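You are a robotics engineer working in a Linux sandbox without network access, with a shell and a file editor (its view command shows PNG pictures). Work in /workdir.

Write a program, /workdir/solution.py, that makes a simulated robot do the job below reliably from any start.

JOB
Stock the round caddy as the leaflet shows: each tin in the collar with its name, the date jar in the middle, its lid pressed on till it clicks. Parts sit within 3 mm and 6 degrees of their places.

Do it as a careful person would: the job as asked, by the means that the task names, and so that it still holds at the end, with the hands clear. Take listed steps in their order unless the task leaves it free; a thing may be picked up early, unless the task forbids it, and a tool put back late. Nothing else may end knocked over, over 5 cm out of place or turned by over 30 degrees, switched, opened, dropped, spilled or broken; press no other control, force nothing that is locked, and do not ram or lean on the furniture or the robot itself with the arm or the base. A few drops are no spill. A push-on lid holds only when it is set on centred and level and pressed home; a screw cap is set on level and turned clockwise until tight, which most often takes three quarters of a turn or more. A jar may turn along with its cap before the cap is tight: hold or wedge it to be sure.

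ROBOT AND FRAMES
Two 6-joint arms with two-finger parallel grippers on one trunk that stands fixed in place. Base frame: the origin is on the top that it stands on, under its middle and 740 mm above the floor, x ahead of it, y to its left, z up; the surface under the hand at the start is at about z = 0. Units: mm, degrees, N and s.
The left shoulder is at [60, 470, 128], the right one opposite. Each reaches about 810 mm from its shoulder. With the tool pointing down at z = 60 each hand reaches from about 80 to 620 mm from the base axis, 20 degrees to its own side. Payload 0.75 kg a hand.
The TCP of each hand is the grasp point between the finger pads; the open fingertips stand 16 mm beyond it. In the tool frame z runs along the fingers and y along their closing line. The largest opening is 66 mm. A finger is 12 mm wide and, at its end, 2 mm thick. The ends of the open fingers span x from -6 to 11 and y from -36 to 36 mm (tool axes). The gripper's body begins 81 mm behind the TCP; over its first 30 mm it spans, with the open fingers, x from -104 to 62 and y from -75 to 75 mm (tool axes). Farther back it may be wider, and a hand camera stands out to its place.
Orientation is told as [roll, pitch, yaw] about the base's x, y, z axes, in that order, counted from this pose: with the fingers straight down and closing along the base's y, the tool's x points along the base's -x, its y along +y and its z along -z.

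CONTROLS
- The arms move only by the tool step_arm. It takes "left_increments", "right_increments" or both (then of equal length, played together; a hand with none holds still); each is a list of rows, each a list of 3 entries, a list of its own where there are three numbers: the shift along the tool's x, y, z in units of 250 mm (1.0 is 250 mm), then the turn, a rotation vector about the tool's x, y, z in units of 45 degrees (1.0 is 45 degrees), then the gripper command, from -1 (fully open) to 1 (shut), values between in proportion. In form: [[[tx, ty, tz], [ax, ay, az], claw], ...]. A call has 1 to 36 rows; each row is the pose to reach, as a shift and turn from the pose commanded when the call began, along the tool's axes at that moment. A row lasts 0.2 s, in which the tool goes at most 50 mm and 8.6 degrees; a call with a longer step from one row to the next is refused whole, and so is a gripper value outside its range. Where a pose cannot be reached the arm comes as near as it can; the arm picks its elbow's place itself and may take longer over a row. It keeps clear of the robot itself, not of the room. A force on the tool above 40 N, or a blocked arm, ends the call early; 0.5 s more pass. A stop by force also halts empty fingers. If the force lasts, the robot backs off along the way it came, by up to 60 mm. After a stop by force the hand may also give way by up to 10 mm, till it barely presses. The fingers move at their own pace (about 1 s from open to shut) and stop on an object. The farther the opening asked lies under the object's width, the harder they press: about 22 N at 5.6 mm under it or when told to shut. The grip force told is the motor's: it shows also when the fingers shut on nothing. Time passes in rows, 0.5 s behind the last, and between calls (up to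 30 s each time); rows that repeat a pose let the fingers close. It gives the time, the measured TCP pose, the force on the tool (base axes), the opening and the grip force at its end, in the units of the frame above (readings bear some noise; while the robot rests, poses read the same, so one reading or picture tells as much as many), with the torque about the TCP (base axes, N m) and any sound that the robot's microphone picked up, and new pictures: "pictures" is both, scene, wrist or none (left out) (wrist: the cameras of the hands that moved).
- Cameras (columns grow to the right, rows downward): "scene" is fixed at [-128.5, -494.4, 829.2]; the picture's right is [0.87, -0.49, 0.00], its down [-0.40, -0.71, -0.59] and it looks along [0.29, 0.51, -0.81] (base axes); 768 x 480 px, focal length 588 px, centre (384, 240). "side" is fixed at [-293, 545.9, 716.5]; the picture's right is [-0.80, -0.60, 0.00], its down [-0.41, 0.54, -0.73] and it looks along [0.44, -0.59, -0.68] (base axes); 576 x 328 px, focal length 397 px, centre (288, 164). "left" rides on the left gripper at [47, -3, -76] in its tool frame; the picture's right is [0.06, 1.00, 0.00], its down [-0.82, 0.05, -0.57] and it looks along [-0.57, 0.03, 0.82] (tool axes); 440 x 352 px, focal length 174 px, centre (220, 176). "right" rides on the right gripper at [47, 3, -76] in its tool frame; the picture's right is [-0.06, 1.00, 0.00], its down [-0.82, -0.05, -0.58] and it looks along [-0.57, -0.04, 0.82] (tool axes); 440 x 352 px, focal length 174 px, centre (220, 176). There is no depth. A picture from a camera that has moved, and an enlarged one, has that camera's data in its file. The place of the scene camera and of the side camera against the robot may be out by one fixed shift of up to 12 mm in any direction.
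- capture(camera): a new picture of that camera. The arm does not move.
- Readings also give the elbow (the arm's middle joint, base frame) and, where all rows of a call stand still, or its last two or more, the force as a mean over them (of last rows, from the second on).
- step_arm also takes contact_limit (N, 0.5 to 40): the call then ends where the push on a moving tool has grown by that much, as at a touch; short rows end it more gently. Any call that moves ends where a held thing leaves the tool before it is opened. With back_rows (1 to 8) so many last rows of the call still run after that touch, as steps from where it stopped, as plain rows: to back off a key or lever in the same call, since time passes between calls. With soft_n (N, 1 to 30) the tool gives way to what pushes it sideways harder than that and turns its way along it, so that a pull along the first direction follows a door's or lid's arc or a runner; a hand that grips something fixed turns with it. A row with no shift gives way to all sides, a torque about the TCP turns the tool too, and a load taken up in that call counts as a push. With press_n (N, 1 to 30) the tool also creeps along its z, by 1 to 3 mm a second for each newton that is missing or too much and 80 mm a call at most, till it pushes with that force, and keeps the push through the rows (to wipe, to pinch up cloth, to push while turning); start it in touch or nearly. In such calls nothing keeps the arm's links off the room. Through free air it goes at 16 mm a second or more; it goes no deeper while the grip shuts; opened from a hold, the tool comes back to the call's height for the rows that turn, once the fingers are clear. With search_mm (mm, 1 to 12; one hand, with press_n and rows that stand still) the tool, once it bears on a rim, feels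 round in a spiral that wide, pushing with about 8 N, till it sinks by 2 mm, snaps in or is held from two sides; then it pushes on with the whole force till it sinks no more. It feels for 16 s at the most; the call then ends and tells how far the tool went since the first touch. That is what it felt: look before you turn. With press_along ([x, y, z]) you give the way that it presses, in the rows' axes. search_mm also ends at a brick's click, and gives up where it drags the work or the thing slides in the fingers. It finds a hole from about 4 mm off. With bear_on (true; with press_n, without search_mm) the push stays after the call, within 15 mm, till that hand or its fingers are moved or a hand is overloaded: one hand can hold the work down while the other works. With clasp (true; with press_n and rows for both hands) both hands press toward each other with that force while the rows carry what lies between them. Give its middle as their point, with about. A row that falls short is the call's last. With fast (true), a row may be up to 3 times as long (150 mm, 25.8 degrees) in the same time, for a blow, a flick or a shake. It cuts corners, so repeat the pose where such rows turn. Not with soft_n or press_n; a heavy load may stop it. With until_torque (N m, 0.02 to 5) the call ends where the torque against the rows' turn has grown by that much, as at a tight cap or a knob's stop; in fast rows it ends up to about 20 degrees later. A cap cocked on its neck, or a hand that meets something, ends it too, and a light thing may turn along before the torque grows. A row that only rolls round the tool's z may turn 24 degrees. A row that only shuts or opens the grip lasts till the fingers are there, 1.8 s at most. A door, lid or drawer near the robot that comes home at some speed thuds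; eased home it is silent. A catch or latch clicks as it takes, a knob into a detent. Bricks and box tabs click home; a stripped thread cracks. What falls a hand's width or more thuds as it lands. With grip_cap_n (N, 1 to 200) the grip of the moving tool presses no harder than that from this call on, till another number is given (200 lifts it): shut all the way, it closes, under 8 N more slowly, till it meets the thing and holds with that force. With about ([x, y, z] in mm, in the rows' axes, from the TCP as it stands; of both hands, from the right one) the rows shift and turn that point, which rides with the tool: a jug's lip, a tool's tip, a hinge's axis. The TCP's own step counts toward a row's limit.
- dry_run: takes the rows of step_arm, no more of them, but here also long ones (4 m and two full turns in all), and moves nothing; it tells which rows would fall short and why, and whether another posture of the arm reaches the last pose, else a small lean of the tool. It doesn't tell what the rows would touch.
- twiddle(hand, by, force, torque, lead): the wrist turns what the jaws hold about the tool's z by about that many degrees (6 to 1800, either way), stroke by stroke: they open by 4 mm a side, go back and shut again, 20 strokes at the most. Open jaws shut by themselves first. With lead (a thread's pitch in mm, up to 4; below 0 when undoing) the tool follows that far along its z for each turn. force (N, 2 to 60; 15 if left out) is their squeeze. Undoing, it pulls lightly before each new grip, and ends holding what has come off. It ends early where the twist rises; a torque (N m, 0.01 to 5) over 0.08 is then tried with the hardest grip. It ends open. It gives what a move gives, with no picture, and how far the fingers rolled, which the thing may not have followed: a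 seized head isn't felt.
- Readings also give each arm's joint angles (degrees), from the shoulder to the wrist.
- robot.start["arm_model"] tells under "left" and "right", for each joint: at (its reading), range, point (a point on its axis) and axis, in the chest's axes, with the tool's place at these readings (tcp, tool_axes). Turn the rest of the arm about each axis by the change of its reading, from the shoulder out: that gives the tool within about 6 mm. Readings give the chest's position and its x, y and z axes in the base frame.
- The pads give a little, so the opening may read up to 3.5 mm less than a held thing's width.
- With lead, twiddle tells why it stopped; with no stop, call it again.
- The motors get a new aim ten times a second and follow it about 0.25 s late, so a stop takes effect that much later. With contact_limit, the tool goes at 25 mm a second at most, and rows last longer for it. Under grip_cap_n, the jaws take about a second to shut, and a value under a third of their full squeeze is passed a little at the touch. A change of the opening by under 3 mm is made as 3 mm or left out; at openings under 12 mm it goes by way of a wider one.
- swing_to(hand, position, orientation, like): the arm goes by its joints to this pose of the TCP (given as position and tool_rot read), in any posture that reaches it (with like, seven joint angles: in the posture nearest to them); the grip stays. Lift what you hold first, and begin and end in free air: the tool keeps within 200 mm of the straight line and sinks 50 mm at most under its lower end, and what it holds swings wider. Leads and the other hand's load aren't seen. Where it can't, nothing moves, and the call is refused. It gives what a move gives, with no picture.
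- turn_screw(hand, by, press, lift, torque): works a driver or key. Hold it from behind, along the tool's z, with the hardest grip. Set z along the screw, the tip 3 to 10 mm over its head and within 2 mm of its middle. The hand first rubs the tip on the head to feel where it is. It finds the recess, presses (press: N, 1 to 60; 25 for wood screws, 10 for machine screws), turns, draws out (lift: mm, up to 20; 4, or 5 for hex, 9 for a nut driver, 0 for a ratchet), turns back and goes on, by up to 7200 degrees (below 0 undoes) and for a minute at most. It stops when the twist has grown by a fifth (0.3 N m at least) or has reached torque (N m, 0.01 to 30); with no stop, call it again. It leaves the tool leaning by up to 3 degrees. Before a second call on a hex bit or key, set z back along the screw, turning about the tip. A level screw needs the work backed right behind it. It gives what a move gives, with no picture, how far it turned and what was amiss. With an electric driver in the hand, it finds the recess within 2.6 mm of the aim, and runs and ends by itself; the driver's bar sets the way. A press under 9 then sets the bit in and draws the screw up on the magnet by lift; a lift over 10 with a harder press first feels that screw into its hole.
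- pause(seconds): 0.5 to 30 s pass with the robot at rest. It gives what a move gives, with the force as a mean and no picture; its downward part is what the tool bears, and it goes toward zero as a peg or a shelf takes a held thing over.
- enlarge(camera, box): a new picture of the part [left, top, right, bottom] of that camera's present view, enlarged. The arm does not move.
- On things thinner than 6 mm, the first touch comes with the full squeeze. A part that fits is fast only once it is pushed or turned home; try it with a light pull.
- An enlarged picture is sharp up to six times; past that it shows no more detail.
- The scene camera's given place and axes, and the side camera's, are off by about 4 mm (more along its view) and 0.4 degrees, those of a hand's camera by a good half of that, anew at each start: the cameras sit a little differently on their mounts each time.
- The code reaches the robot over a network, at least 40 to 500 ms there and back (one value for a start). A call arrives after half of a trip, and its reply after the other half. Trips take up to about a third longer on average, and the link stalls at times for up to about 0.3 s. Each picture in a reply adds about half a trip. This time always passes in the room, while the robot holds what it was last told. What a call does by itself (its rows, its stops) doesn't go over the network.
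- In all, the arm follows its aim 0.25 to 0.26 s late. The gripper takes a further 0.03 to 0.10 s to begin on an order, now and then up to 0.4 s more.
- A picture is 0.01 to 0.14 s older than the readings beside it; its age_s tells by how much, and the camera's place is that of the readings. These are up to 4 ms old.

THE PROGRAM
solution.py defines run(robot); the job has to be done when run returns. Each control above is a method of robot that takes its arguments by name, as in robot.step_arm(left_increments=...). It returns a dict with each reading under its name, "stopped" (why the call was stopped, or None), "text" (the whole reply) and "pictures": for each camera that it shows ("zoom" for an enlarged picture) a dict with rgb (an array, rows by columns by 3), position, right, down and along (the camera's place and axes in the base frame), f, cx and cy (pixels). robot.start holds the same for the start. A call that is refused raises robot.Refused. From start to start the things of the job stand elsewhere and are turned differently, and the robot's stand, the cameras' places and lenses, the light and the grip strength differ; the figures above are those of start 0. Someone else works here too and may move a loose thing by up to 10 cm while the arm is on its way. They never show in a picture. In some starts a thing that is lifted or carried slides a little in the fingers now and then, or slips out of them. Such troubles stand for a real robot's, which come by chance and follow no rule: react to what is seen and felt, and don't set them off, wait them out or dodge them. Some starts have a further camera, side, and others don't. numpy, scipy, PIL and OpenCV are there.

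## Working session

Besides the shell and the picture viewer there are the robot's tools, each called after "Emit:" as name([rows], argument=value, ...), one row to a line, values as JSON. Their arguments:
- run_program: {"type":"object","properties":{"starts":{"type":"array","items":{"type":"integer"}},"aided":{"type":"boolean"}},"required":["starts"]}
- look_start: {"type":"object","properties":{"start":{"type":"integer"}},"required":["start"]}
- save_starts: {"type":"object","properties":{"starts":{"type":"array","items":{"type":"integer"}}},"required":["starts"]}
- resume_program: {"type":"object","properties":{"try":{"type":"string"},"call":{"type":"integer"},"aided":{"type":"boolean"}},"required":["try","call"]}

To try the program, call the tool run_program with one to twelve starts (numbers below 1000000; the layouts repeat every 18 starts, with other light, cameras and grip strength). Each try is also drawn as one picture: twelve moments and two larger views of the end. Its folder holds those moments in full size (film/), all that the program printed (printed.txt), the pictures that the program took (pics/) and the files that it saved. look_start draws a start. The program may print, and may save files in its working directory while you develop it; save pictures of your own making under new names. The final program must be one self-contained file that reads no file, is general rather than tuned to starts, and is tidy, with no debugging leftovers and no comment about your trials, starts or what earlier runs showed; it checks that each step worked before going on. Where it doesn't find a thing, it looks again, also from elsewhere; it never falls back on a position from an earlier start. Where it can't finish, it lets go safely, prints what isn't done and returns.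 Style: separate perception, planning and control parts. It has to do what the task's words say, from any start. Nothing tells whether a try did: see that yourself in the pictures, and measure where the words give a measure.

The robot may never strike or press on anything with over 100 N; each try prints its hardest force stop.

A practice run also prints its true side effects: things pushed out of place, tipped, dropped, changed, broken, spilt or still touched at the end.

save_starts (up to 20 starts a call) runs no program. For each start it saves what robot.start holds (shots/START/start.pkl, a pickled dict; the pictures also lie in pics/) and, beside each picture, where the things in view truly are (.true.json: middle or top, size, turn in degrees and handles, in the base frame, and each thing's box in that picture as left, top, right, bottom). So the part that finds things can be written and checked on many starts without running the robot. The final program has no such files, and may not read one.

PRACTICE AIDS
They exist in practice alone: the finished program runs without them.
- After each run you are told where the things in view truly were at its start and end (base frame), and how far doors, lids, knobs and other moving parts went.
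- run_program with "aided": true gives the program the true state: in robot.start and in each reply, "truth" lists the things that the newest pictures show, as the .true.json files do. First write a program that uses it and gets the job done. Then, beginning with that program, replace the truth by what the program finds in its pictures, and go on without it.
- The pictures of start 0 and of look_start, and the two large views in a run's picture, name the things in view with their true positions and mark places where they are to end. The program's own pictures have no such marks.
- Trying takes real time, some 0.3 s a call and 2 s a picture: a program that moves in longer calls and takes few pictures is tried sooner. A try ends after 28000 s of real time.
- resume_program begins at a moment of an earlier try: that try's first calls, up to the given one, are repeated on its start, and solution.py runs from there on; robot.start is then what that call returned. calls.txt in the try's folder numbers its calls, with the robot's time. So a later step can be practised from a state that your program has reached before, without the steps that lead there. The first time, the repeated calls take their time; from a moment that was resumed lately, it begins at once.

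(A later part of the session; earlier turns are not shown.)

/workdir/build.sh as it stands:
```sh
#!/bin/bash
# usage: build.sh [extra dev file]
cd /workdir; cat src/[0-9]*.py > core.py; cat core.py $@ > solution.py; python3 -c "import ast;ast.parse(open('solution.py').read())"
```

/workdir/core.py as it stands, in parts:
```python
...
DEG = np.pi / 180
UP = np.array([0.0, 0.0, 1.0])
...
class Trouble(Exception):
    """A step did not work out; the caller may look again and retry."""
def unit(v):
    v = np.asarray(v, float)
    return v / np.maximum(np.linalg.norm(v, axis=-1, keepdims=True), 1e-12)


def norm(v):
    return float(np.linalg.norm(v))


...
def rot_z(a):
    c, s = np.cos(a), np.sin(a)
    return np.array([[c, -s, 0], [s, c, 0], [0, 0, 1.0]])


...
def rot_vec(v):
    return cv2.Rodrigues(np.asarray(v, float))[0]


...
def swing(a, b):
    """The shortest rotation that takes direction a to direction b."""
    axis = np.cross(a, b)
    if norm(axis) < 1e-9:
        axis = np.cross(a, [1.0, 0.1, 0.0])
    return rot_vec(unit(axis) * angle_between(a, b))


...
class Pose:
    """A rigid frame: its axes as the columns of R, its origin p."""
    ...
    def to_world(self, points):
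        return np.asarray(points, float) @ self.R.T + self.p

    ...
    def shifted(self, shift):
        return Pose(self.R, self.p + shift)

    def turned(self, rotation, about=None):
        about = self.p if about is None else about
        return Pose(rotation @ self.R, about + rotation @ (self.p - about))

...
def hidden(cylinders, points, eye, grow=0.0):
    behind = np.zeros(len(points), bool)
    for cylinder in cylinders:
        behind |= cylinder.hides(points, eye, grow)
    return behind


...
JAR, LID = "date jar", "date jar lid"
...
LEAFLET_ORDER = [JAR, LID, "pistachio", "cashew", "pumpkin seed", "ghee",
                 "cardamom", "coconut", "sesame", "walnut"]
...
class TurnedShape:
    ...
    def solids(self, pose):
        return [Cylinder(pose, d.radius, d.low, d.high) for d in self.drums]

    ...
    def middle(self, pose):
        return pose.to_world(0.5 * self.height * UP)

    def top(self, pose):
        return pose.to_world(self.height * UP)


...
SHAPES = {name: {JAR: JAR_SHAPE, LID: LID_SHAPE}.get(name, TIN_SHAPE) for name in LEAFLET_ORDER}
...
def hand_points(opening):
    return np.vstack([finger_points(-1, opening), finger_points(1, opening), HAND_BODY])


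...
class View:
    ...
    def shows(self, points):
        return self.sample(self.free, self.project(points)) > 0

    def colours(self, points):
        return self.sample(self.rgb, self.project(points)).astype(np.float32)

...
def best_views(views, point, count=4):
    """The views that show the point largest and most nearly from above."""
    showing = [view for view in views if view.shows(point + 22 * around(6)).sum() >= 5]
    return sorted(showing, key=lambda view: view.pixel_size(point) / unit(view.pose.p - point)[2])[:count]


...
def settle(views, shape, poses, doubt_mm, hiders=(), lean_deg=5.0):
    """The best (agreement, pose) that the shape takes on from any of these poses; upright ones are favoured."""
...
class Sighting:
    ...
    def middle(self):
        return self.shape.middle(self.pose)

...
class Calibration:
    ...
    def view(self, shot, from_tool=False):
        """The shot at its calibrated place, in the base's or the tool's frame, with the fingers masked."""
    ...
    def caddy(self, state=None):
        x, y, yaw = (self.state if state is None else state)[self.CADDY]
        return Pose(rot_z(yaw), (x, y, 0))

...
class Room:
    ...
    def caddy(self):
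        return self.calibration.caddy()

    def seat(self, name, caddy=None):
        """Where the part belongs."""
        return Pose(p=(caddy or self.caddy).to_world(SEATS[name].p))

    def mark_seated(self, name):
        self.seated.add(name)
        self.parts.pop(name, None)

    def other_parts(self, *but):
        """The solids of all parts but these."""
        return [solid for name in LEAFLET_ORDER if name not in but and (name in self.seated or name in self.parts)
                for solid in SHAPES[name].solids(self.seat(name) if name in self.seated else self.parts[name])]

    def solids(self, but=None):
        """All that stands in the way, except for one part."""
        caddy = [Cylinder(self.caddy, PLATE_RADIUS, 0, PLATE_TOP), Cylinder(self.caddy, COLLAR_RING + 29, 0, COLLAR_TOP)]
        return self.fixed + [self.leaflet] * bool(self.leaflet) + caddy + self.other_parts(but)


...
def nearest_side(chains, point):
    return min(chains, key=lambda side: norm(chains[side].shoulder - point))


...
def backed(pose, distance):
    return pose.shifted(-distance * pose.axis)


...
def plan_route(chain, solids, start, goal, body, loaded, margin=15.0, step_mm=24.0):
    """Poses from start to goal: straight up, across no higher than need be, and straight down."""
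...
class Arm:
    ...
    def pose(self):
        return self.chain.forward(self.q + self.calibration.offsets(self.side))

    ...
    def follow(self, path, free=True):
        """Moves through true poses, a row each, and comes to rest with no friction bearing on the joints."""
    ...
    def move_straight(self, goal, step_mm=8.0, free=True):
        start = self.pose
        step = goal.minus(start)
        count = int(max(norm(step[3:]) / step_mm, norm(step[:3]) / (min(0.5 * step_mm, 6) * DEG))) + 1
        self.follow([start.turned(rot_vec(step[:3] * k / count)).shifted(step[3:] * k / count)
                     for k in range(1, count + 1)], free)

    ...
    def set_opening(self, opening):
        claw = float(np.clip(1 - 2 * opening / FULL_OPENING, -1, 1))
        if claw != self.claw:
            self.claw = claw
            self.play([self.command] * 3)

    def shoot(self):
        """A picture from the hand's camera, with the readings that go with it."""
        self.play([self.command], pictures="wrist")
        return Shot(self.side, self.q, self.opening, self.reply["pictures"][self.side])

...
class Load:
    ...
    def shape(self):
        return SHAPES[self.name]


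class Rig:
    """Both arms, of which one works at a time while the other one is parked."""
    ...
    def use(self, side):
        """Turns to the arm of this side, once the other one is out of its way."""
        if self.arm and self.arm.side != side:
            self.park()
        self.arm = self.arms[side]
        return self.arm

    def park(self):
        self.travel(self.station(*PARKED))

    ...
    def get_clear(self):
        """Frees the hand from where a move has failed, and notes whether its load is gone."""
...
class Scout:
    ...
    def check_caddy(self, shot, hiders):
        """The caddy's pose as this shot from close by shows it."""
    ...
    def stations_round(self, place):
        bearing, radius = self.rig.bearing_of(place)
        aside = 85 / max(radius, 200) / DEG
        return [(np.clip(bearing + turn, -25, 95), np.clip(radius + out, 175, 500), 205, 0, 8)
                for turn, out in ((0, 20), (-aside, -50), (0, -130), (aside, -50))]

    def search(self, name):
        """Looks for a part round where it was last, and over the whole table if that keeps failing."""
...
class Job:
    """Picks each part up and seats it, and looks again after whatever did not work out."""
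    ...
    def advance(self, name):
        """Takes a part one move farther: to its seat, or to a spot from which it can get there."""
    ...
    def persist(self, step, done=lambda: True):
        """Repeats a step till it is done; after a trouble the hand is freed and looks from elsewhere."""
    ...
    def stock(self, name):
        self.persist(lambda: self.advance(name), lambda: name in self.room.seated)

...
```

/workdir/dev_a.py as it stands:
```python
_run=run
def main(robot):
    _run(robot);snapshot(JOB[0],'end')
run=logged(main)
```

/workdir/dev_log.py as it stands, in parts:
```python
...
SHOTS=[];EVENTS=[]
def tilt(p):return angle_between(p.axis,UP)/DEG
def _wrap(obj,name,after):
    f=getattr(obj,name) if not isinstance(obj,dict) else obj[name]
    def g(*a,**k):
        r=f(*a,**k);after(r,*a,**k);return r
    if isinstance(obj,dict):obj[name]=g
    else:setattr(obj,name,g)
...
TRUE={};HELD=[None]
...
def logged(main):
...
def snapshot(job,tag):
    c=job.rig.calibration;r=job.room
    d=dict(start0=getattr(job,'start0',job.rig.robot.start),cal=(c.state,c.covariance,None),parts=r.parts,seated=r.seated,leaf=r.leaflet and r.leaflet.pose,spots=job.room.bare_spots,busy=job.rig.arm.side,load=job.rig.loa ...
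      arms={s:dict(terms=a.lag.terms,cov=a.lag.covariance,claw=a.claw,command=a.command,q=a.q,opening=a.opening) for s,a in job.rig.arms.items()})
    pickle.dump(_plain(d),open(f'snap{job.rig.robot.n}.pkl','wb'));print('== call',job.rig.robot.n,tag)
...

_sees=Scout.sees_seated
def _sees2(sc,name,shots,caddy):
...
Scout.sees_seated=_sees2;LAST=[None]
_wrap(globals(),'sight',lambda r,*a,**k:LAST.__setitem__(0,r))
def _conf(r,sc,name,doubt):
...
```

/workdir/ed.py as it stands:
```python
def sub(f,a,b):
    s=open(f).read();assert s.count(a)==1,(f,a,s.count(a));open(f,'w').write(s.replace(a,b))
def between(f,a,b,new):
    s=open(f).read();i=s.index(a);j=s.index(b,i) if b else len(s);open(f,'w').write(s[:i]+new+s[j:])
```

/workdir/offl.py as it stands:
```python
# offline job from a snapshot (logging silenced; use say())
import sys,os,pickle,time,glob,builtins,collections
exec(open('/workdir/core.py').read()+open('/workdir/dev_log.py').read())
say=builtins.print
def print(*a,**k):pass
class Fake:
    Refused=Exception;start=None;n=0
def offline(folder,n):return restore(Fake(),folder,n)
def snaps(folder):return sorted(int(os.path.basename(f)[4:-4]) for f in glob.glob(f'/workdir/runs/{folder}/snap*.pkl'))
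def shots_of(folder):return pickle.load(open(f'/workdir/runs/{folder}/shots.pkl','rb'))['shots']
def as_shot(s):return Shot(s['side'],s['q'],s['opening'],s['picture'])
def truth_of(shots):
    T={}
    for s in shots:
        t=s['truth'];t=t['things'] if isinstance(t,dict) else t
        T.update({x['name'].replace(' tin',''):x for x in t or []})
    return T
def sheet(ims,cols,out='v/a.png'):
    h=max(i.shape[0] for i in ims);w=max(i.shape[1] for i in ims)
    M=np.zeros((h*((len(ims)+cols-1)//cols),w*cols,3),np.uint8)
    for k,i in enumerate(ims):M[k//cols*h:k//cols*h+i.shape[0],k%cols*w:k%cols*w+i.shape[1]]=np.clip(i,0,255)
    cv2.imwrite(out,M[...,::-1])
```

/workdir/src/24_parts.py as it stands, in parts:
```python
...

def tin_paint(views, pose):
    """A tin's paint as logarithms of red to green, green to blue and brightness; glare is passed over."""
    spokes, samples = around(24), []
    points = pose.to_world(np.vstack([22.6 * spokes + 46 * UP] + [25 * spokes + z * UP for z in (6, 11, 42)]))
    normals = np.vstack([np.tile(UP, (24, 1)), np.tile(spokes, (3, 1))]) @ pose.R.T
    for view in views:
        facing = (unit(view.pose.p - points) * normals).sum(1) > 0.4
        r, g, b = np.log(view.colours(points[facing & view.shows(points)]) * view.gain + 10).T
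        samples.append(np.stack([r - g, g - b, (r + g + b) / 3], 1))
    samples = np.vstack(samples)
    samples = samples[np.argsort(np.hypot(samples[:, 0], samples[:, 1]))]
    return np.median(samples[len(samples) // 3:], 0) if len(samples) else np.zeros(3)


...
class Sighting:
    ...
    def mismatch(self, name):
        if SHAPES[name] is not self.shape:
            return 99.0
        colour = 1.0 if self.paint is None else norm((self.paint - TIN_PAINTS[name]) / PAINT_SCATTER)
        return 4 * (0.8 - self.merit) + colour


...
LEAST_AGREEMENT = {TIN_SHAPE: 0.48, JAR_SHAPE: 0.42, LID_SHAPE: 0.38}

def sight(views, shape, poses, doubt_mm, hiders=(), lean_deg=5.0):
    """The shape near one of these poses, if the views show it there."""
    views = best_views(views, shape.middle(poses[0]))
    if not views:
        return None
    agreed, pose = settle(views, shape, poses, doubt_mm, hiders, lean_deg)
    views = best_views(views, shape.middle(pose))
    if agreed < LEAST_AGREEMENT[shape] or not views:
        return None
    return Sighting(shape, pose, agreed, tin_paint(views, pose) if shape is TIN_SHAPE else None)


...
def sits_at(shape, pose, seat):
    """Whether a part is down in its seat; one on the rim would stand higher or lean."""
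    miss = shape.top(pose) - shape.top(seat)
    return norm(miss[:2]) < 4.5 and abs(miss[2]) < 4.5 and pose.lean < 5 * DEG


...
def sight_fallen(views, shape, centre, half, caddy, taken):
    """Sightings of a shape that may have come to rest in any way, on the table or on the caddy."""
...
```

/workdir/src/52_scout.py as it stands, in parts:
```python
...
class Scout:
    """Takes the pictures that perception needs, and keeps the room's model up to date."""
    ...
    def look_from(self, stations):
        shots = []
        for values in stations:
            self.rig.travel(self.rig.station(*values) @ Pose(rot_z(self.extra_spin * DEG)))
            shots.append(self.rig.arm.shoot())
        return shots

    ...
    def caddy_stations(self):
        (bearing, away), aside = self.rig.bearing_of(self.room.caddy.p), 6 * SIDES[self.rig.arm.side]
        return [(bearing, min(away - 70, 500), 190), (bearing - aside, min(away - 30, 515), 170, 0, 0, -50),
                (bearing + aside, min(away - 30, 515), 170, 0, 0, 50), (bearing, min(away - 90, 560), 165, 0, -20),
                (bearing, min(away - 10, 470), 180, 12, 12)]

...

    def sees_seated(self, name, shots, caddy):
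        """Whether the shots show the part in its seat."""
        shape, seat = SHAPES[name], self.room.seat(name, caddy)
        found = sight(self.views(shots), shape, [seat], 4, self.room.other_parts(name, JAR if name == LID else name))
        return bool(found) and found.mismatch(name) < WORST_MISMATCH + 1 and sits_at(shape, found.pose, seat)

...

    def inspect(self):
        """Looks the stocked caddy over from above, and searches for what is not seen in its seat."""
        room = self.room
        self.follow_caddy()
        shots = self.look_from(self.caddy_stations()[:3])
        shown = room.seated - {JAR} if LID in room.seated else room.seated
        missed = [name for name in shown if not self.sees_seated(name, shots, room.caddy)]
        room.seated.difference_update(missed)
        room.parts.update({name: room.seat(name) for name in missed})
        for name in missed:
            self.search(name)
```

View /workdir/v/a.png

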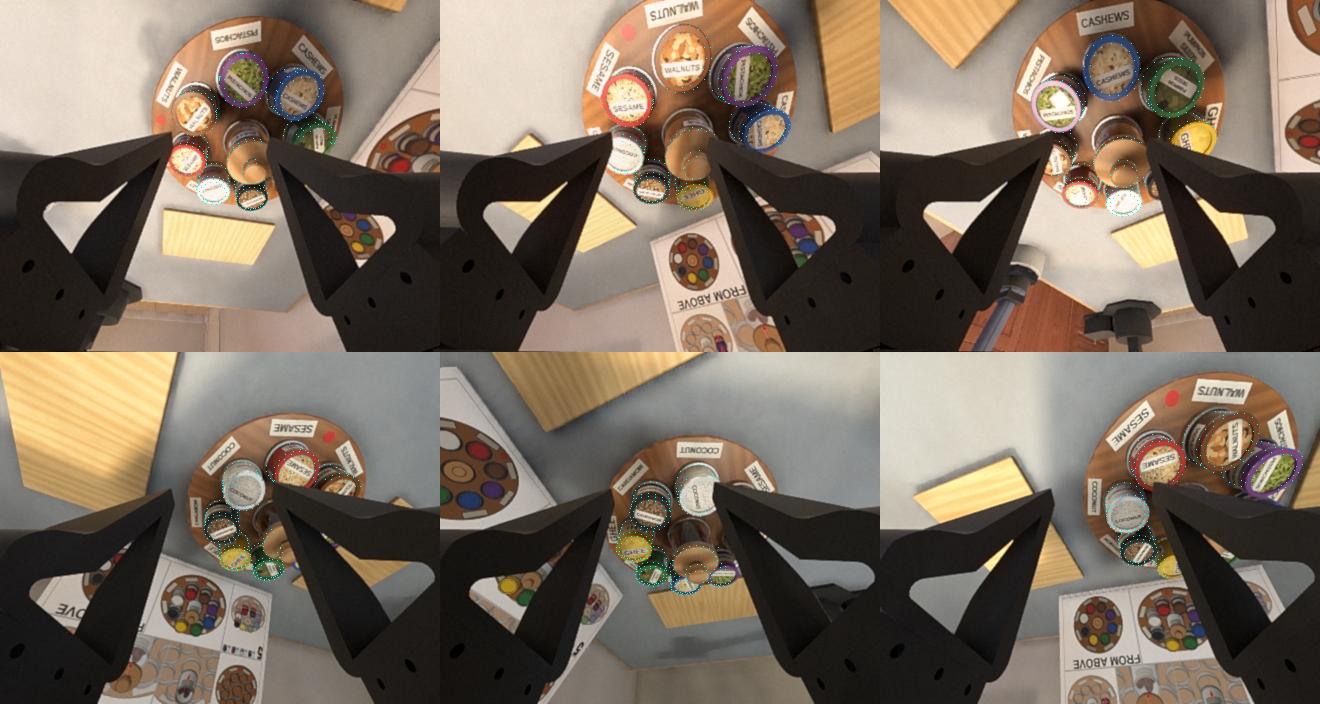

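```bash
cd /workdir && cat > t_seat2.py <<'EOF'
from offl import *
def check(job,name,views,caddy):
    room=job.room;shape,seat=SHAPES[name],room.seat(name,caddy);vs=best_views(views,shape.middle(seat))
    if not vs:return None
    a,p=settle(vs,shape,[seat],4,room.other_parts(name,JAR if name==LID else name))
    m=shape.top(p)-shape.top(seat)
    return a,norm(m[:2]),m[2],p.lean/DEG
pos=collections.defaultdict(list);neg=collections.defaultdict(list);far=collections.defaultdict(list);farneg=collections.defaultdict(list)
for f in sorted(glob.glob('runs/021*')+glob.glob('runs/023*')):
    f=f[5:];S=shots_of(f);log=open(f'runs/{f}/log.txt').read().split('\n');k=None;done=set()
    for l in log:
        if l.strip().startswith('shot '):k=int(l.split()[1])
        if l.startswith('== call') and not l.endswith('recover'):
            n=int(l.split()[2]);nxt=' '.join(l.split()[3:])
            job=offline(f,n);room=job.room
            if nxt==JAR:
                # empty caddy from the calibration stations
                for k0 in (0,14):
                    views=job.scout.views([as_shot(s) for s in S[k0:k0+3]])
                    for name in LEAFLET_ORDER:
                        r=check(job,name,views,room.caddy)
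                        if r:farneg[name].append(r)
                continue
            new=room.seated-done;done=set(room.seated)
            if len(new)!=1 or (nxt=='end' and f.startswith('023')):continue
            name=new.pop();sh=as_shot(S[k])
            try:caddy=job.scout.check_caddy(sh,[])
            except Trouble:say(f,name,'caddy');continue
            views=job.scout.views([sh]);r=check(job,name,views,caddy)
            if r:pos[name].append(r)
            else:say(f,name,'not in view')
            if nxt in SHAPES and nxt!=LID:
                r=check(job,nxt,views,caddy)
                if r:neg[nxt].append(r)
np.set_printoptions(precision=2)
for title,d in (('pos',pos),('neg',neg),('farneg',farneg)):
    say(title)
    for n,v in d.items():v=np.array(v);say('  %-13s'%n,len(v),'agree',np.percentile(v[:,0],[0,20,50,100]),'xy',v[:,1].max().round(1),'z',v[:,2].min().round(1),v[:,2].max().round(1),'lean',v[:,3].max().round(1))
EOF
./build.sh dev_log.py dev_a.py; python3 t_seat2.py
```

```text
pos
  date jar      14 agree [0.61 0.63 0.66 0.69] xy 1.4 z 1.0 2.7 lean 1.6
  date jar lid  14 agree [0.43 0.45 0.5  0.57] xy 1.7 z 0.1 2.0 lean 1.2
  pistachio     14 agree [0.68 0.7  0.72 0.73] xy 1.2 z -0.8 1.1 lean 1.7
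  cashew        14 agree [0.69 0.72 0.73 0.74] xy 1.5 z -0.4 1.3 lean 1.6
  pumpkin seed  14 agree [0.66 0.7  0.71 0.75] xy 1.2 z -0.7 0.8 lean 1.3
  ghee          14 agree [0.63 0.66 0.68 0.72] xy 1.2 z -0.8 1.2 lean 2.3
  cardamom      14 agree [0.6  0.64 0.65 0.68] xy 1.2 z -1.4 0.3 lean 1.9
  coconut       14 agree [0.57 0.64 0.66 0.71] xy 1.1 z -0.2 1.8 lean 0.8
  sesame        14 agree [0.73 0.74 0.75 0.76] xy 1.0 z -1.2 0.8 lean 1.1
  walnut        14 agree [0.57 0.58 0.62 0.65] xy 1.1 z -0.4 0.9 lean 2.2
neg
  coconut       11 agree [0.15 0.21 0.26 0.34] xy 5.4 z -3.2 1.5 lean 3.5
  walnut        11 agree [0.18 0.19 0.22 0.42] xy 5.0 z -1.6 1.7 lean 1.7
  pistachio     7 agree [0.05 0.06 0.09 0.17] xy 5.8 z -1.6 1.8 lean 1.5
  cashew        2 agree [0.05 0.18 0.38 0.71] xy 4.2 z -1.1 0.9 lean 0.2
  pumpkin seed  1 agree [0.11 0.11 0.11 0.11] xy 3.2 z 0.3 0.3 lean 2.2
  ghee          4 agree [0.03 0.06 0.14 0.21] xy 4.4 z -0.8 -0.0 lean 1.3
  cardamom      3 agree [0.13 0.14 0.15 0.19] xy 5.6 z -0.8 2.1 lean 2.1
  sesame        4 agree [0.15 0.15 0.16 0.19] xy 5.3 z -0.7 3.1 lean 1.4
farneg
  date jar      28 agree [0.03 0.08 0.14 0.23] xy 5.0 z -3.0 1.4 lean 3.9
  date jar lid  28 agree [-0.13 -0.11 -0.08  0.14] xy 5.7 z -0.7 2.4 lean 2.0
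  pistachio     28 agree [0.06 0.14 0.18 0.36] xy 5.8 z -2.4 1.4 lean 3.3
  cashew        28 agree [0.07 0.15 0.22 0.7 ] xy 6.1 z -2.5 2.7 lean 3.4
  pumpkin seed  28 agree [0.08 0.12 0.18 0.52] xy 5.9 z -2.9 1.9 lean 2.9
  ghee          28 agree [0.04 0.12 0.16 0.52] xy 8.0 z -3.3 2.6 lean 2.6
  cardamom      28 agree [0.1  0.14 0.19 0.51] xy 5.8 z -3.6 2.3 lean 3.6
  coconut       28 agree [0.08 0.17 0.29 0.57] xy 6.4 z -6.0 3.4 lean 3.4
  sesame        28 agree [0.04 0.22 0.44 0.61] xy 6.5 z -2.3 3.4 lean 2.9
  walnut        28 agree [0.08 0.15 0.44 0.59] xy 5.8 z -2.7 1.5 lean 3.4
```

```bash
cd /workdir && python3 - <<'EOF'
from ed import *
f='src/24_parts.py'
sub(f,"def tin_paint(views, pose):","def tin_paint(views, pose, hiders):")
sub(f,'''        facing = (unit(view.pose.p - points) * normals).sum(1) > 0.4
        r, g, b = np.log(view.colours(points[facing & view.shows(points)]) * view.gain + 10).T
''','''        facing = (unit(view.pose.p - points) * normals).sum(1) > 0.4
        seen = facing & view.shows(points) & ~hidden(hiders, points, view.pose.p, 2.0)
        r, g, b = np.log(view.colours(points[seen]) * view.gain + 10).T
''')
sub(f,"def sight(views, shape, poses, doubt_mm, hiders=(), lean_deg=5.0):","def sight(views, shape, poses, doubt_mm, hiders=(), lean_deg=5.0, least=None):")
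sub(f,"if agreed < LEAST_AGREEMENT[shape] or not views:","if agreed < (least or LEAST_AGREEMENT[shape]) or not views:")
sub(f,"tin_paint(views, pose) if","tin_paint(views, pose, hiders) if")
f='src/52_scout.py'
between(f,"    def sees_seated(","    def inspect(",'''    def sight_seated(self, name, shots, seat):
        others = self.room.other_parts(name, JAR if name == LID else name)
        return sight(self.views(shots), SHAPES[name], [seat], 5, others, least=0.33)

    def check_seated(self, name):
        """Sees to it that a part that has just been let go sits in its seat."""
        shape, shot = SHAPES[name], self.rig.arm.shoot()
        seat = self.room.seat(name, self.check_caddy(shot, shape.solids(self.room.seat(name))))
        found = self.sight_seated(name, [shot], seat)
        if not (found and sits_at(shape, found.pose, seat)):
            raise Trouble(f"the {name} is not seen in its place")

''')
sub(f,"if not self.sees_seated(name, shots, room.caddy)]","if not self.sight_seated(name, shots, room.seat(name))]")
sub(f,"shots = self.look_from(self.caddy_stations()[:3])","shots = self.look_from(self.caddy_stations())")
f='dev_log.py'
between(f,"_sees=Scout.sees_seated","_wrap(globals(),'sight'",'''def _sees(f,sc,name,shots,seat):print('   SEAT',name,bool(f),f and ('%.2f %.1f %.1f'%(f.agreement,f.mismatch(name),tilt(f.pose)),f.shape.top(f.pose)-f.shape.top(seat)))
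_wrap(Scout,'sight_seated',_sees);LAST=[None]
''')
EOF
./build.sh dev_log.py dev_a.py; cat > t_false.py <<'EOF'
from offl import *
import offl
def top(r,name,k=2):
    r=sorted([x for x in r if x],key=lambda x:x.mismatch(name))[:k]
    return ' | '.join('%.2f mm%.1f %s %.0f'%(x.agreement,x.mismatch(name),x.middle.round(),x.pose.lean/DEG) for x in r)
f='023_start48';S=shots_of(f);log=open(f'runs/{f}/log.txt').read().split('\n')
ks=[];k=None
for l in log:
    if l.strip().startswith('shot '):k=int(l.split()[1])
    if l.strip().startswith('parts'):ks.append(k)
say(ks)
job=offline(f,316);room=job.room;room.mark_seated('walnut')
for k in (ks[2],ks[4],ks[5]):
    job.rig.calibration.state=S[k]['cal'];views=job.scout.views([as_shot(s) for s in S[k-3:k+1]])
    for name in ('coconut','cashew','walnut',LID):
        r=sight_fallen(views,SHAPES[name],room.caddy.p,(200,200),room.caddy,room.fixed+room.other_parts(name,JAR if name==LID else name));say(k,'present',name,top(r,name,1))
    for name in ('walnut',JAR,LID):
        r=sight_fallen(views,SHAPES[name],room.caddy.p,(200,200),room.caddy,room.fixed+room.other_parts());say(k,'absent',name,top(r,name))
EOF
python3 t_false.py
```

```text
[31, 80, 113, 131, 139, 143, 147, 152, 171, 176, 181, 200, 205, 210, 229, 234, 239, 258, 263, 268]
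113 present coconut 0.61 mm1.2 [319.  84.  44.] 1
113 present cashew 0.80 mm1.2 [385. 234.  44.] 0
113 present walnut 0.55 mm2.0 [274. 197.  44.] 23
113 present date jar lid 0.55 mm2.0 [352. 157.  92.] 1
113 absent walnut 0.48 mm2.7 [414. 119.  92.] 24 | 0.50 mm17.4 [275. 126.  90.] 176
113 absent date jar 0.46 mm2.5 [199. -48.  43.] 91
113 absent date jar lid 0.51 mm2.3 [424. 119.  86.] 111 | 0.50 mm2.4 [276. 126.  86.] 159
139 present coconut 0.50 mm5.9 [310. 230.  93.] 22
139 present cashew 0.80 mm0.8 [385. 233.  42.] 2
139 present walnut 0.66 mm2.3 [275. 192.  42.] 1
139 present date jar lid 0.67 mm1.7 [352. 157.  84.] 178
139 absent walnut 0.50 mm3.3 [310. 230.  93.] 22 | 0.52 mm17.4 [304. 230.  91.] 160
139 absent date jar 0.48 mm2.4 [197. 221.  36.] 85 | 0.42 mm2.7 [425. 360.  28.] 94
139 absent date jar lid 0.47 mm2.5 [320. 238.  86.] 134 | 0.46 mm2.5 [384. 235.  85.] 136
143 present coconut 0.60 mm1.1 [319.  84.  45.] 2
143 present cashew 0.80 mm0.5 [385. 234.  43.] 1
143 present walnut 0.62 mm1.4 [282. 193.  44.] 161
143 present date jar lid 0.76 mm1.3 [352. 157.  84.] 179
143 absent walnut 0.48 mm2.5 [269. 136.  93.] 0 | 0.56 mm17.2 [268. 138.  92.] 157
143 absent date jar 0.44 mm2.6 [261. 352.  31.] 92 | 0.43 mm2.6 [257. 158. 102.] 136
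143 absent date jar lid 0.54 mm2.2 [270. 140.  87.] 160 | 0.51 mm2.3 [413. 132.  84.] 138
```

```bash
cd /workdir && cat > dev_drop.py <<'EOF'

# dev: drops parts on purpose, to collect pictures of fallen parts
DROP={};RNG=[None]
_travel=Rig.travel
def _travel2(rig,goal):
    load,arm=rig.load,rig.arm
    mode=load and DROP.pop(load.name,None)
    if not mode:return _travel(rig,goal)
    rng=RNG[0]
    body=np.vstack([hand_points(arm.opening),load.hold.to_world(load.shape.skin)])
    path=plan_route(arm.chain,rig.room.solids(),arm.pose,goal,body,True)
    k=int(len(path)*(rng.uniform(0.55,0.85) if 'late' in mode else rng.uniform(0.2,0.65)))
    arm.follow(path[:k]);rest=path[k:k+5]
    if 'tilt' in mode:
        out=unit((arm.pose.p-arm.chain.shoulder)*[1,1,0]);ax=rot_z(rng.uniform(-1.4,1.4))@np.cross(out,UP)
        arm.move_straight(arm.pose.shifted(rng.uniform(25,50)*UP),10)
        arm.move_straight(arm.pose.turned(swing(arm.pose.axis,rot_vec(ax*rng.uniform(45,58)*DEG)@-UP)),10,free=False)
        arm.set_opening(66)
    else:
        arm.claw=-1.0;arm.follow(rest,free=False)
    print('DROPPED',load.name,mode,arm.pose.p)
    arm.move_straight(backed(arm.pose,35).shifted(25*UP),10,free=False);arm.set_opening(0)
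    raise Trouble('dev drop')
Rig.travel=_travel2
def truth_pose(job,name):
    x=TRUE.get(name+' tin') or TRUE[name];c=TRUE['round caddy']
    return np.array(x['centre'])+(job.room.caddy.p-c['centre'])*[1,1,0],x['tilt']
_search=Scout.search
def _search2(sc,name):
    try:_search(sc,name)
    finally:
        m,t=truth_pose(JOB[0],name);p=sc.room.parts.get(name)
        snapshot(JOB[0],'searched')
        print('SEARCHED',name,'shot',len(SHOTS)-1,'true',m,t,'found',p and (SHAPES[name].middle(p)-m,round(tilt(p))))
Scout.search=_search2
def setup(robot,modes,names=LEAFLET_ORDER[2:]):
    RNG[0]=rng=np.random.default_rng(int(abs(robot.start['left_position'][0]*1000+robot.start['right_position'][1]*77)))
    for n in names:DROP[n]=modes[rng.integers(len(modes))]
EOF
cat > dev_c.py <<'EOF'
def main(robot):
    setup(robot,['late','late','tilt','tilt','tilt late','early'])
    job=Job(robot);job.persist(job.survey)
    for n in LEAFLET_ORDER[:2]:job.stock(n)
    for n in LEAFLET_ORDER[2:]:
        HELD[0]=n;snapshot(job,n)
        try:
            if n not in job.room.parts:job.scout.search(n)
            job.advance(n)
        except Trouble as t:
            print('T',t)
            try:
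                job.rig.get_clear()
                if job.rig.load:job.stock(n);continue
                job.scout.searches.clear()
                last=job.room.parts.pop(n);job.rig.use(nearest_side(job.rig.chains,last.p))
                job.scout.look_from(job.scout.stations_round(last.p))
                m,t=truth_pose(job,n);snapshot(job,'searched');print('SEARCHED',n,'shot',len(SHOTS)-1,'true',m,t,'last',last.p)
                job.room.parts[n]=Pose(p=m-23*UP)
            except Trouble as t:print('TT',t)
    job.rig.park()
run=logged(main)
EOF
./build.sh dev_log.py dev_drop.py dev_c.py
```

```text
(no output)
```

Emit:
run_program(starts=[18,19,21,24,26,29,31,34], aided=true)

```text
start 18: the program ran to its end; ended at 844 s after 319 calls; force stops 0; side effects: caddy coconut on the floor; picture: runs/024_start18/film.png
truly, at the start (base frame, mm): round caddy middle [209.0, -1.0, 16.0], turned -89.0 degrees; walnut tin middle [59.0, -209.0, 28.0], turned -58.0 degrees; sesame tin middle [317.0, 193.0, 33.0], turned -33.0 degrees; coconut tin middle [94.0, 336.0, 33.0], turned -124.0 degrees; cardamom tin middle [57.0, -288.0, 28.0], turned 98.0 degrees; ghee tin middle [70.0, 217.0, 31.0], turned -13.0 degrees; pumpkin seed tin middle [151.0, -208.0, 33.0], turned -156.0 degrees; cashew tin middle [261.0, 294.0, 33.0], turned 72.0 degrees; pistachio tin middle [183.0, 362.0, 30.0], turned -23.0 degrees; date jar middle [301.0, -224.0, 43.0], turned -113.0 degrees; date jar lid middle [226.0, -324.0, 28.0], turned 32.0 degrees; leaflet middle [480.0, -75.0, 133.0], turned -92.0 degrees; tin board middle [205.0, 265.0, 5.0], turned -90.0 degrees; jar board middle [205.0, -265.0, 5.0], turned -90.0 degrees
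truly, at the end (base frame, mm): round caddy middle [209.0, -1.0, 16.0], turned -89.0 degrees; walnut tin middle [32.0, -115.0, 23.0], turned -31.0 degrees; sesame tin middle [143.0, 38.0, 53.0], turned -67.0 degrees; coconut tin middle [-2122.0, -32.0, -715.0], turned -179.0 degrees; cardamom tin middle [238.0, -214.0, 33.0], turned 45.0 degrees; ghee tin middle [230.0, 189.0, 33.0], turned 53.0 degrees; pumpkin seed tin middle [321.0, -153.0, 25.0], turned -116.0 degrees; cashew tin middle [301.0, 291.0, 35.0], turned -155.0 degrees; pistachio tin middle [177.0, 334.0, 35.0], turned -107.0 degrees; date jar middle [209.0, 0.0, 53.0], turned -82.0 degrees; date jar lid middle [209.0, 0.0, 97.0], turned 62.0 degrees; jar board middle [205.0, -265.0, 5.0], turned -90.0 degrees; tin board middle [205.0, 265.0, 5.0], turned -90.0 degrees

start 19: the program ran to its end; ended at 767 s after 312 calls; force stops 0; side effects: caddy pumpkin is still touched; picture: runs/024_start19/film.png
truly, at the start (base frame, mm): round caddy middle [352.0, 48.0, 16.0], turned -90.0 degrees; walnut tin middle [213.0, -177.0, 29.0], turned -118.0 degrees; sesame tin middle [372.0, 230.0, 33.0], turned 92.0 degrees; coconut tin middle [222.0, 442.0, 23.0], turned 179.0 degrees; cardamom tin middle [256.0, -313.0, 31.0], turned -50.0 degrees; ghee tin middle [287.0, 257.0, 33.0], turned -8.0 degrees; pumpkin seed tin middle [384.0, -139.0, 33.0], turned 76.0 degrees; cashew tin middle [356.0, 370.0, 33.0], turned -97.0 degrees; pistachio tin middle [445.0, 363.0, 33.0], turned 47.0 degrees; date jar middle [477.0, -227.0, 43.0], turned -83.0 degrees; date jar lid middle [366.0, -253.0, 28.0], turned 15.0 degrees; jar board middle [354.0, -216.0, 5.0], turned -89.0 degrees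; tin board middle [344.0, 305.0, 5.0], turned -87.0 degrees; leaflet middle [642.0, 37.0, 133.0], turned -91.0 degrees
truly, at the end (base frame, mm): round caddy middle [352.0, 48.0, 16.0], turned -90.0 degrees; walnut tin middle [266.0, 57.0, 55.0], turned -141.0 degrees; sesame tin middle [182.0, 152.0, 25.0], turned 179.0 degrees; coconut tin middle [260.0, 417.0, 23.0], turned -179.0 degrees; cardamom tin middle [307.0, -225.0, 33.0], turned -32.0 degrees; ghee tin middle [295.0, 198.0, 28.0], turned -12.0 degrees; pumpkin seed tin middle [74.0, -15.0, 25.0], turned -23.0 degrees; cashew tin middle [472.0, 175.0, 23.0], turned -126.0 degrees; pistachio tin middle [447.0, 244.0, 33.0], turned 23.0 degrees; date jar middle [352.0, 48.0, 53.0], turned -54.0 degrees; date jar lid middle [352.0, 48.0, 97.0], turned 36.0 degrees; tin board middle [344.0, 305.0, 5.0], turned -87.0 degrees; jar board middle [354.0, -216.0, 5.0], turned -89.0 degrees

start 21: the program ran to its end; ended at 836 s after 330 calls; force stops 0; side effects: none; picture: runs/024_start21/film.png
truly, at the start (base frame, mm): round caddy middle [319.0, 11.0, 16.0], turned 174.0 degrees; walnut tin middle [152.0, -194.0, 27.0], turned -131.0 degrees; sesame tin middle [441.0, 286.0, 30.0], turned 50.0 degrees; coconut tin middle [144.0, 331.0, 23.0], turned 57.0 degrees; cardamom tin middle [263.0, -372.0, 28.0], turned 44.0 degrees; ghee tin middle [229.0, 251.0, 33.0], turned -6.0 degrees; pumpkin seed tin middle [260.0, -209.0, 33.0], turned -144.0 degrees; cashew tin middle [281.0, 327.0, 33.0], turned 2.0 degrees; pistachio tin middle [296.0, 232.0, 33.0], turned -90.0 degrees; date jar middle [378.0, -223.0, 43.0], turned 149.0 degrees; date jar lid middle [360.0,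 -310.0, 28.0], turned 90.0 degrees; jar board middle [305.0, -265.0, 5.0], turned -90.0 degrees; tin board middle [305.0, 265.0, 5.0], turned -90.0 degrees; leaflet middle [589.0, 83.0, 133.0], turned -90.0 degrees
truly, at the end (base frame, mm): round caddy middle [319.0, 11.0, 16.0], turned 174.0 degrees; walnut tin middle [156.0, -83.0, 23.0], turned -126.0 degrees; sesame tin middle [391.0, 289.0, 33.0], turned 38.0 degrees; coconut tin middle [202.0, 254.0, 33.0], turned 44.0 degrees; cardamom tin middle [87.0, -30.0, 23.0], turned 124.0 degrees; ghee tin middle [228.0, -67.0, 50.0], turned 7.0 degrees; pumpkin seed tin middle [343.0, -68.0, 43.0], turned -127.0 degrees; cashew tin middle [460.0, 125.0, 23.0], turned -104.0 degrees; pistachio tin middle [365.0, 201.0, 33.0], turned -75.0 degrees; date jar middle [320.0, 11.0, 53.0], turned 176.0 degrees; date jar lid middle [320.0, 11.0, 97.0], turned 105.0 degrees; jar board middle [305.0, -265.0, 5.0], turned -90.0 degrees; tin board middle [305.0, 265.0, 5.0], turned -90.0 degrees

start 24: the program ran to its end; ended at 885 s after 328 calls; force stops 0; side effects: caddy walnut on the floor; picture: runs/024_start24/film.png
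truly, at the start (base frame, mm): round caddy middle [305.0, 0.0, 16.0], turned -90.0 degrees; walnut tin middle [159.0, -209.0, 28.0], turned -59.0 degrees; sesame tin middle [440.0, 206.0, 31.0], turned 150.0 degrees; coconut tin middle [128.0, 336.0, 23.0], turned -38.0 degrees; cardamom tin middle [236.0, -322.0, 33.0], turned 77.0 degrees; ghee tin middle [222.0, 223.0, 33.0], turned -90.0 degrees; pumpkin seed tin middle [315.0, -185.0, 33.0], turned 11.0 degrees; cashew tin middle [417.0, 335.0, 33.0], turned -116.0 degrees; pistachio tin middle [305.0, 223.0, 33.0], turned -90.0 degrees; date jar middle [443.0, -276.0, 40.0], turned -102.0 degrees; date jar lid middle [328.0, -319.0, 28.0], turned 7.0 degrees; jar board middle [305.0, -265.0, 5.0], turned -90.0 degrees; leaflet middle [586.0, -29.0, 133.0], turned -88.0 degrees; tin board middle [305.0, 265.0, 5.0], turned -90.0 degrees
truly, at the end (base frame, mm): round caddy middle [305.0, 0.0, 16.0], turned -90.0 degrees; walnut tin middle [-940.0, -301.0, -715.0], turned -8.0 degrees; sesame tin middle [69.0, -92.0, 25.0], turned 115.0 degrees; coconut tin middle [226.0, -30.0, 52.0], turned 110.0 degrees; cardamom tin middle [295.0, -160.0, 25.0], turned 89.0 degrees; ghee tin middle [381.0, 31.0, 51.0], turned -75.0 degrees; pumpkin seed tin middle [465.0, 50.0, 30.0], turned 125.0 degrees; cashew tin middle [458.0, 108.0, 25.0], turned 150.0 degrees; pistachio tin middle [273.0, 93.0, 55.0], turned -106.0 degrees; date jar middle [304.0, 0.0, 53.0], turned -37.0 degrees; date jar lid middle [304.0, 0.0, 97.0], turned 36.0 degrees; tin board middle [305.0, 265.0, 5.0], turned -90.0 degrees; jar board middle [305.0, -265.0, 5.0], turned -90.0 degrees

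start 26: the program ran to its end; ended at 802 s after 320 calls; force stops 0; side effects: none; picture: runs/024_start26/film.png
truly, at the start (base frame, mm): round caddy middle [314.0, 12.0, 16.0], turned -92.0 degrees; walnut tin middle [158.0, -184.0, 28.0], turned 75.0 degrees; sesame tin middle [396.0, 272.0, 33.0], turned -61.0 degrees; coconut tin middle [208.0, 338.0, 33.0], turned 87.0 degrees; cardamom tin middle [132.0, -303.0, 23.0], turned 96.0 degrees; ghee tin middle [220.0, 234.0, 33.0], turned 81.0 degrees; pumpkin seed tin middle [293.0, -185.0, 33.0], turned 83.0 degrees; cashew tin middle [363.0, 360.0, 33.0], turned -122.0 degrees; pistachio tin middle [298.0, 229.0, 33.0], turned -133.0 degrees; date jar middle [388.0, -225.0, 43.0], turned -90.0 degrees; date jar lid middle [338.0, -322.0, 28.0], turned 112.0 degrees; tin board middle [325.0, 287.0, 5.0], turned -96.0 degrees; jar board middle [305.0, -265.0, 5.0], turned -90.0 degrees; leaflet middle [593.0, 40.0, 133.0], turned -90.0 degrees
truly, at the end (base frame, mm): round caddy middle [314.0, 12.0, 16.0], turned -92.0 degrees; walnut tin middle [235.0, 20.0, 55.0], turned 8.0 degrees; sesame tin middle [284.0, 88.0, 50.0], turned -24.0 degrees; coconut tin middle [75.0, 72.0, 23.0], turned 72.0 degrees; cardamom tin middle [248.0, -197.0, 33.0], turned 92.0 degrees; ghee tin middle [273.0, 185.0, 28.0], turned 14.0 degrees; pumpkin seed tin middle [457.0, -69.0, 23.0], turned 88.0 degrees; cashew tin middle [368.0, 176.0, 28.0], turned -157.0 degrees; pistachio tin middle [250.0, 315.0, 35.0], turned 147.0 degrees; date jar middle [314.0, 12.0, 53.0], turned -68.0 degrees; date jar lid middle [314.0, 12.0, 97.0], turned 142.0 degrees; tin board middle [325.0, 287.0,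 5.0], turned -96.0 degrees; jar board middle [305.0, -265.0, 5.0], turned -90.0 degrees

start 29: the program ran to its end; ended at 801 s after 278 calls; force stops 3, the hardest at 40 N; side effects: none; picture: runs/024_start29/film.png
truly, at the start (base frame, mm): round caddy middle [305.0, 0.0, 16.0], turned -90.0 degrees; walnut tin middle [209.0, -181.0, 33.0], turned 6.0 degrees; sesame tin middle [383.0, 226.0, 33.0], turned 79.0 degrees; coconut tin middle [213.0, 381.0, 23.0], turned -151.0 degrees; cardamom tin middle [141.0, -327.0, 23.0], turned -122.0 degrees; ghee tin middle [219.0, 221.0, 33.0], turned -94.0 degrees; pumpkin seed tin middle [305.0, -223.0, 33.0], turned -90.0 degrees; cashew tin middle [337.0, 332.0, 33.0], turned -144.0 degrees; pistachio tin middle [296.0, 239.0, 33.0], turned 81.0 degrees; date jar middle [423.0, -189.0, 43.0], turned -179.0 degrees; date jar lid middle [404.0, -291.0, 28.0], turned -126.0 degrees; jar board middle [305.0, -265.0, 5.0], turned -90.0 degrees; leaflet middle [583.0, -21.0, 133.0], turned -88.0 degrees; tin board middle [305.0, 257.0, 5.0], turned -94.0 degrees
truly, at the end (base frame, mm): round caddy middle [305.0, 0.0, 16.0], turned -90.0 degrees; walnut tin middle [231.0, 23.0, 51.0], turned 33.0 degrees; sesame tin middle [132.0, 189.0, 23.0], turned 46.0 degrees; coconut tin middle [274.0, -75.0, 43.0], turned 158.0 degrees; cardamom tin middle [141.0, -327.0, 23.0], turned -122.0 degrees; ghee tin middle [219.0, 221.0, 33.0], turned -94.0 degrees; pumpkin seed tin middle [399.0, -151.0, 25.0], turned 62.0 degrees; cashew tin middle [335.0, 217.0, 35.0], turned -163.0 degrees; pistachio tin middle [45.0, 67.0, 25.0], turned -152.0 degrees; date jar middle [306.0, 1.0, 53.0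], turned -157.0 degrees; date jar lid middle [306.0, 1.0, 97.0], turned -95.0 degrees; jar board middle [305.0, -265.0, 5.0], turned -90.0 degrees; tin board middle [305.0, 257.0, 5.0], turned -94.0 degrees

start 31: the program ran to its end; ended at 719 s after 292 calls; force stops 0; side effects: none; picture: runs/024_start31/film.png
truly, at the start (base frame, mm): round caddy middle [300.0, 115.0, 16.0], turned -85.0 degrees; walnut tin middle [392.0, -85.0, 33.0], turned 176.0 degrees; sesame tin middle [388.0, 323.0, 33.0], turned -90.0 degrees; coconut tin middle [189.0, 406.0, 33.0], turned -175.0 degrees; cardamom tin middle [171.0, -281.0, 23.0], turned 145.0 degrees; ghee tin middle [314.0, 423.0, 33.0], turned -142.0 degrees; pumpkin seed tin middle [314.0, -88.0, 33.0], turned -125.0 degrees; cashew tin middle [428.0, 398.0, 33.0], turned -124.0 degrees; pistachio tin middle [198.0, 322.0, 33.0], turned -9.0 degrees; date jar middle [433.0, -173.0, 43.0], turned 164.0 degrees; date jar lid middle [334.0, -235.0, 28.0], turned 122.0 degrees; tin board middle [305.0, 365.0, 5.0], turned -90.0 degrees; leaflet middle [583.0, 61.0, 133.0], turned -90.0 degrees; jar board middle [317.0, -165.0, 5.0], turned -86.0 degrees
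truly, at the end (base frame, mm): round caddy middle [300.0, 115.0, 16.0], turned -85.0 degrees; walnut tin middle [179.0, -43.0, 23.0], turned -163.0 degrees; sesame tin middle [388.0, 323.0, 33.0], turned -90.0 degrees; coconut tin middle [203.0, 395.0, 35.0], turned -125.0 degrees; cardamom tin middle [283.0, -49.0, 23.0], turned 143.0 degrees; ghee tin middle [381.0, 143.0, 52.0], turned 175.0 degrees; pumpkin seed tin middle [458.0, 2.0, 25.0], turned 47.0 degrees; cashew tin middle [410.0, 252.0, 23.0], turned -93.0 degrees; pistachio tin middle [257.0, 193.0, 51.0], turned -7.0 degrees; date jar middle [300.0, 114.0, 53.0], turned -162.0 degrees; date jar lid middle [300.0, 114.0, 97.0], turned 176.0 degrees; tin board middle [305.0, 365.0, 5.0], turned -90.0 degrees; jar board middle [317.0, -165.0, 5.0], turned -86.0 degrees

start 34: the program ran to its end; ended at 811 s after 322 calls; force stops 0; side effects: none; picture: runs/024_start34/film.png
truly, at the start (base frame, mm): round caddy middle [255.0, 50.0, 16.0], turned -90.0 degrees; walnut tin middle [138.0, -192.0, 33.0], turned -180.0 degrees; sesame tin middle [310.0, 256.0, 33.0], turned -82.0 degrees; coconut tin middle [86.0, 301.0, 23.0], turned -13.0 degrees; cardamom tin middle [147.0, -282.0, 33.0], turned 144.0 degrees; ghee tin middle [217.0, 243.0, 33.0], turned 149.0 degrees; pumpkin seed tin middle [253.0, -172.0, 33.0], turned -86.0 degrees; cashew tin middle [233.0, 351.0, 33.0], turned -30.0 degrees; pistachio tin middle [357.0, 419.0, 30.0], turned -157.0 degrees; date jar middle [321.0, -152.0, 43.0], turned -174.0 degrees; date jar lid middle [292.0, -263.0, 28.0], turned 22.0 degrees; jar board middle [256.0, -214.0, 5.0], turned -86.0 degrees; leaflet middle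 [533.0, 80.0, 133.0], turned -89.0 degrees; tin board middle [266.0, 321.0, 5.0], turned -90.0 degrees
truly, at the end (base frame, mm): round caddy middle [255.0, 50.0, 16.0], turned -90.0 degrees; walnut tin middle [55.0, 87.0, 23.0], turned -101.0 degrees; sesame tin middle [395.0, 161.0, 25.0], turned -108.0 degrees; coconut tin middle [229.0, -31.0, 51.0], turned -88.0 degrees; cardamom tin middle [197.0, -113.0, 28.0], turned 50.0 degrees; ghee tin middle [254.0, 211.0, 25.0], turned 82.0 degrees; pumpkin seed tin middle [391.0, 217.0, 25.0], turned -90.0 degrees; cashew tin middle [343.0, 193.0, 23.0], turned -40.0 degrees; pistachio tin middle [615.0, 436.0, 25.0], turned 19.0 degrees; date jar middle [255.0, 50.0, 53.0], turned -159.0 degrees; date jar lid middle [255.0, 50.0, 97.0], turned 44.0 degrees; tin board middle [266.0, 321.0, 5.0], turned -90.0 degrees; jar board middle [256.0, -214.0, 5.0], turned -86.0 degrees
```

```bash
cd /workdir && cat > t_drop.py <<'EOF'
# labelled cases from batch 024; python3 t_drop.py [part i of 2]
from offl import *
import re
def cases(prefix='024'):
    for f in sorted(glob.glob(f'runs/{prefix}*')):
        f=f[5:];S=None;mode=None;tr={}
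        for l in open(f'runs/{f}/log.txt'):
            if l.startswith('== call'):n=int(l.split()[2])
            if l.startswith('DROPPED'):mode=re.search(r'(tilt late|tilt|late|early)',l).group(1)
            m=re.match(r'SEARCHED (.*) shot (\d+) true \[(.*?)\] (\S+) last \[(.*?)\]',l)
            if m:
                S=S or shots_of(f)
                yield dict(f=f,n=n,name=m[1],k=int(m[2]),true=np.array(m[3].split(),float),tilt=float(m[4]),last=np.array(m[5].split(),float),mode=mode,S=S)
def setup_case(c):
    job=offline(c['f'],c['n']);views=job.scout.views([as_shot(s) for s in c['S'][c['k']-3:c['k']+1]])
    return job,views
if __name__=='__main__':
    stat=collections.defaultdict(list)
    for c in cases():
        job=offline(c['f'],c['n'])
        on=norm((c['true']-job.room.caddy.p)[:2])<138
        stat[c['mode']].append('%s%d/%d'%('C' if on else '',c['tilt'],norm((c['true']-c['last'])[:2])))
    for k,v in stat.items():say(k,' '.join(v))
EOF
python3 t_drop.py; grep -hE "^TT|^T " runs/024*/log.txt | grep -v "dev drop" | cut -c1-200; grep -h "heard" runs/024*/log.txt | sed 's/.*\[/[/' | sort | uniq -c
```

```text
tilt 90/17 90/85 90/274 15/3 90/93 0/30 90/40 90/1144 0/46 0/29 0/57 C73/156 90/43 0/48 90/104 C61/61 74/28 90/105
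late 90/163 0/115 0/101 C0/18 C0/0 C19/43 180/161 C0/17 90/128 C28/60 C36/53 90/167 15/89 C0/24 90/226 0/0 0/101 0/83
early 0/58 0/71 0/95 0/70 0/74 166/198
tilt late 90/2252 0/12 104/89 90/209 C67/29 C69/5 90/317 90/167 166/100 C69/30
None 0/66
TT the right arm did not finish its move (out of reach)
TT the right arm did not finish its move (out of reach)
T the left arm did not finish its move (stopped in row 9 (left hand): the held thing left the tool; the commanded pose is now the measured one)
T the left arm did not finish its move (stopped in row 9 (left hand): the held thing left the tool; the commanded pose is now the measured one)
TT the right arm did not finish its move (out of reach)
TT the right arm did not finish its move (stopped in row 3 (right hand): the force on the tool passed its limit at 40 N (the readings are from after the stop); the commanded pose is now the measured o
T the right arm did not finish its move (stopped in row 3 (right hand): the force on the tool passed its limit at 40 N (the readings are from after the stop); the commanded pose is now the measured on
TT the right arm did not finish its move (stopped (right hand): the force on the tool passed its limit at 40 N (the readings are from after the stop); the commanded pose is now the measured one)
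T the right arm did not finish its move (out of reach)
T the left arm did not finish its move (out of reach)
TT the left arm did not finish its move (out of reach)
TT the left arm did not finish its move (out of reach)
T the left arm did not finish its move (out of reach)
TT the left arm did not finish its move (out of reach)
TT the left arm did not finish its move (out of reach)
TT the right arm did not finish its move (out of reach)
      8 ['heard: snap']
      4 ['heard: thud']
      1 ['heard: thud, thud']
```

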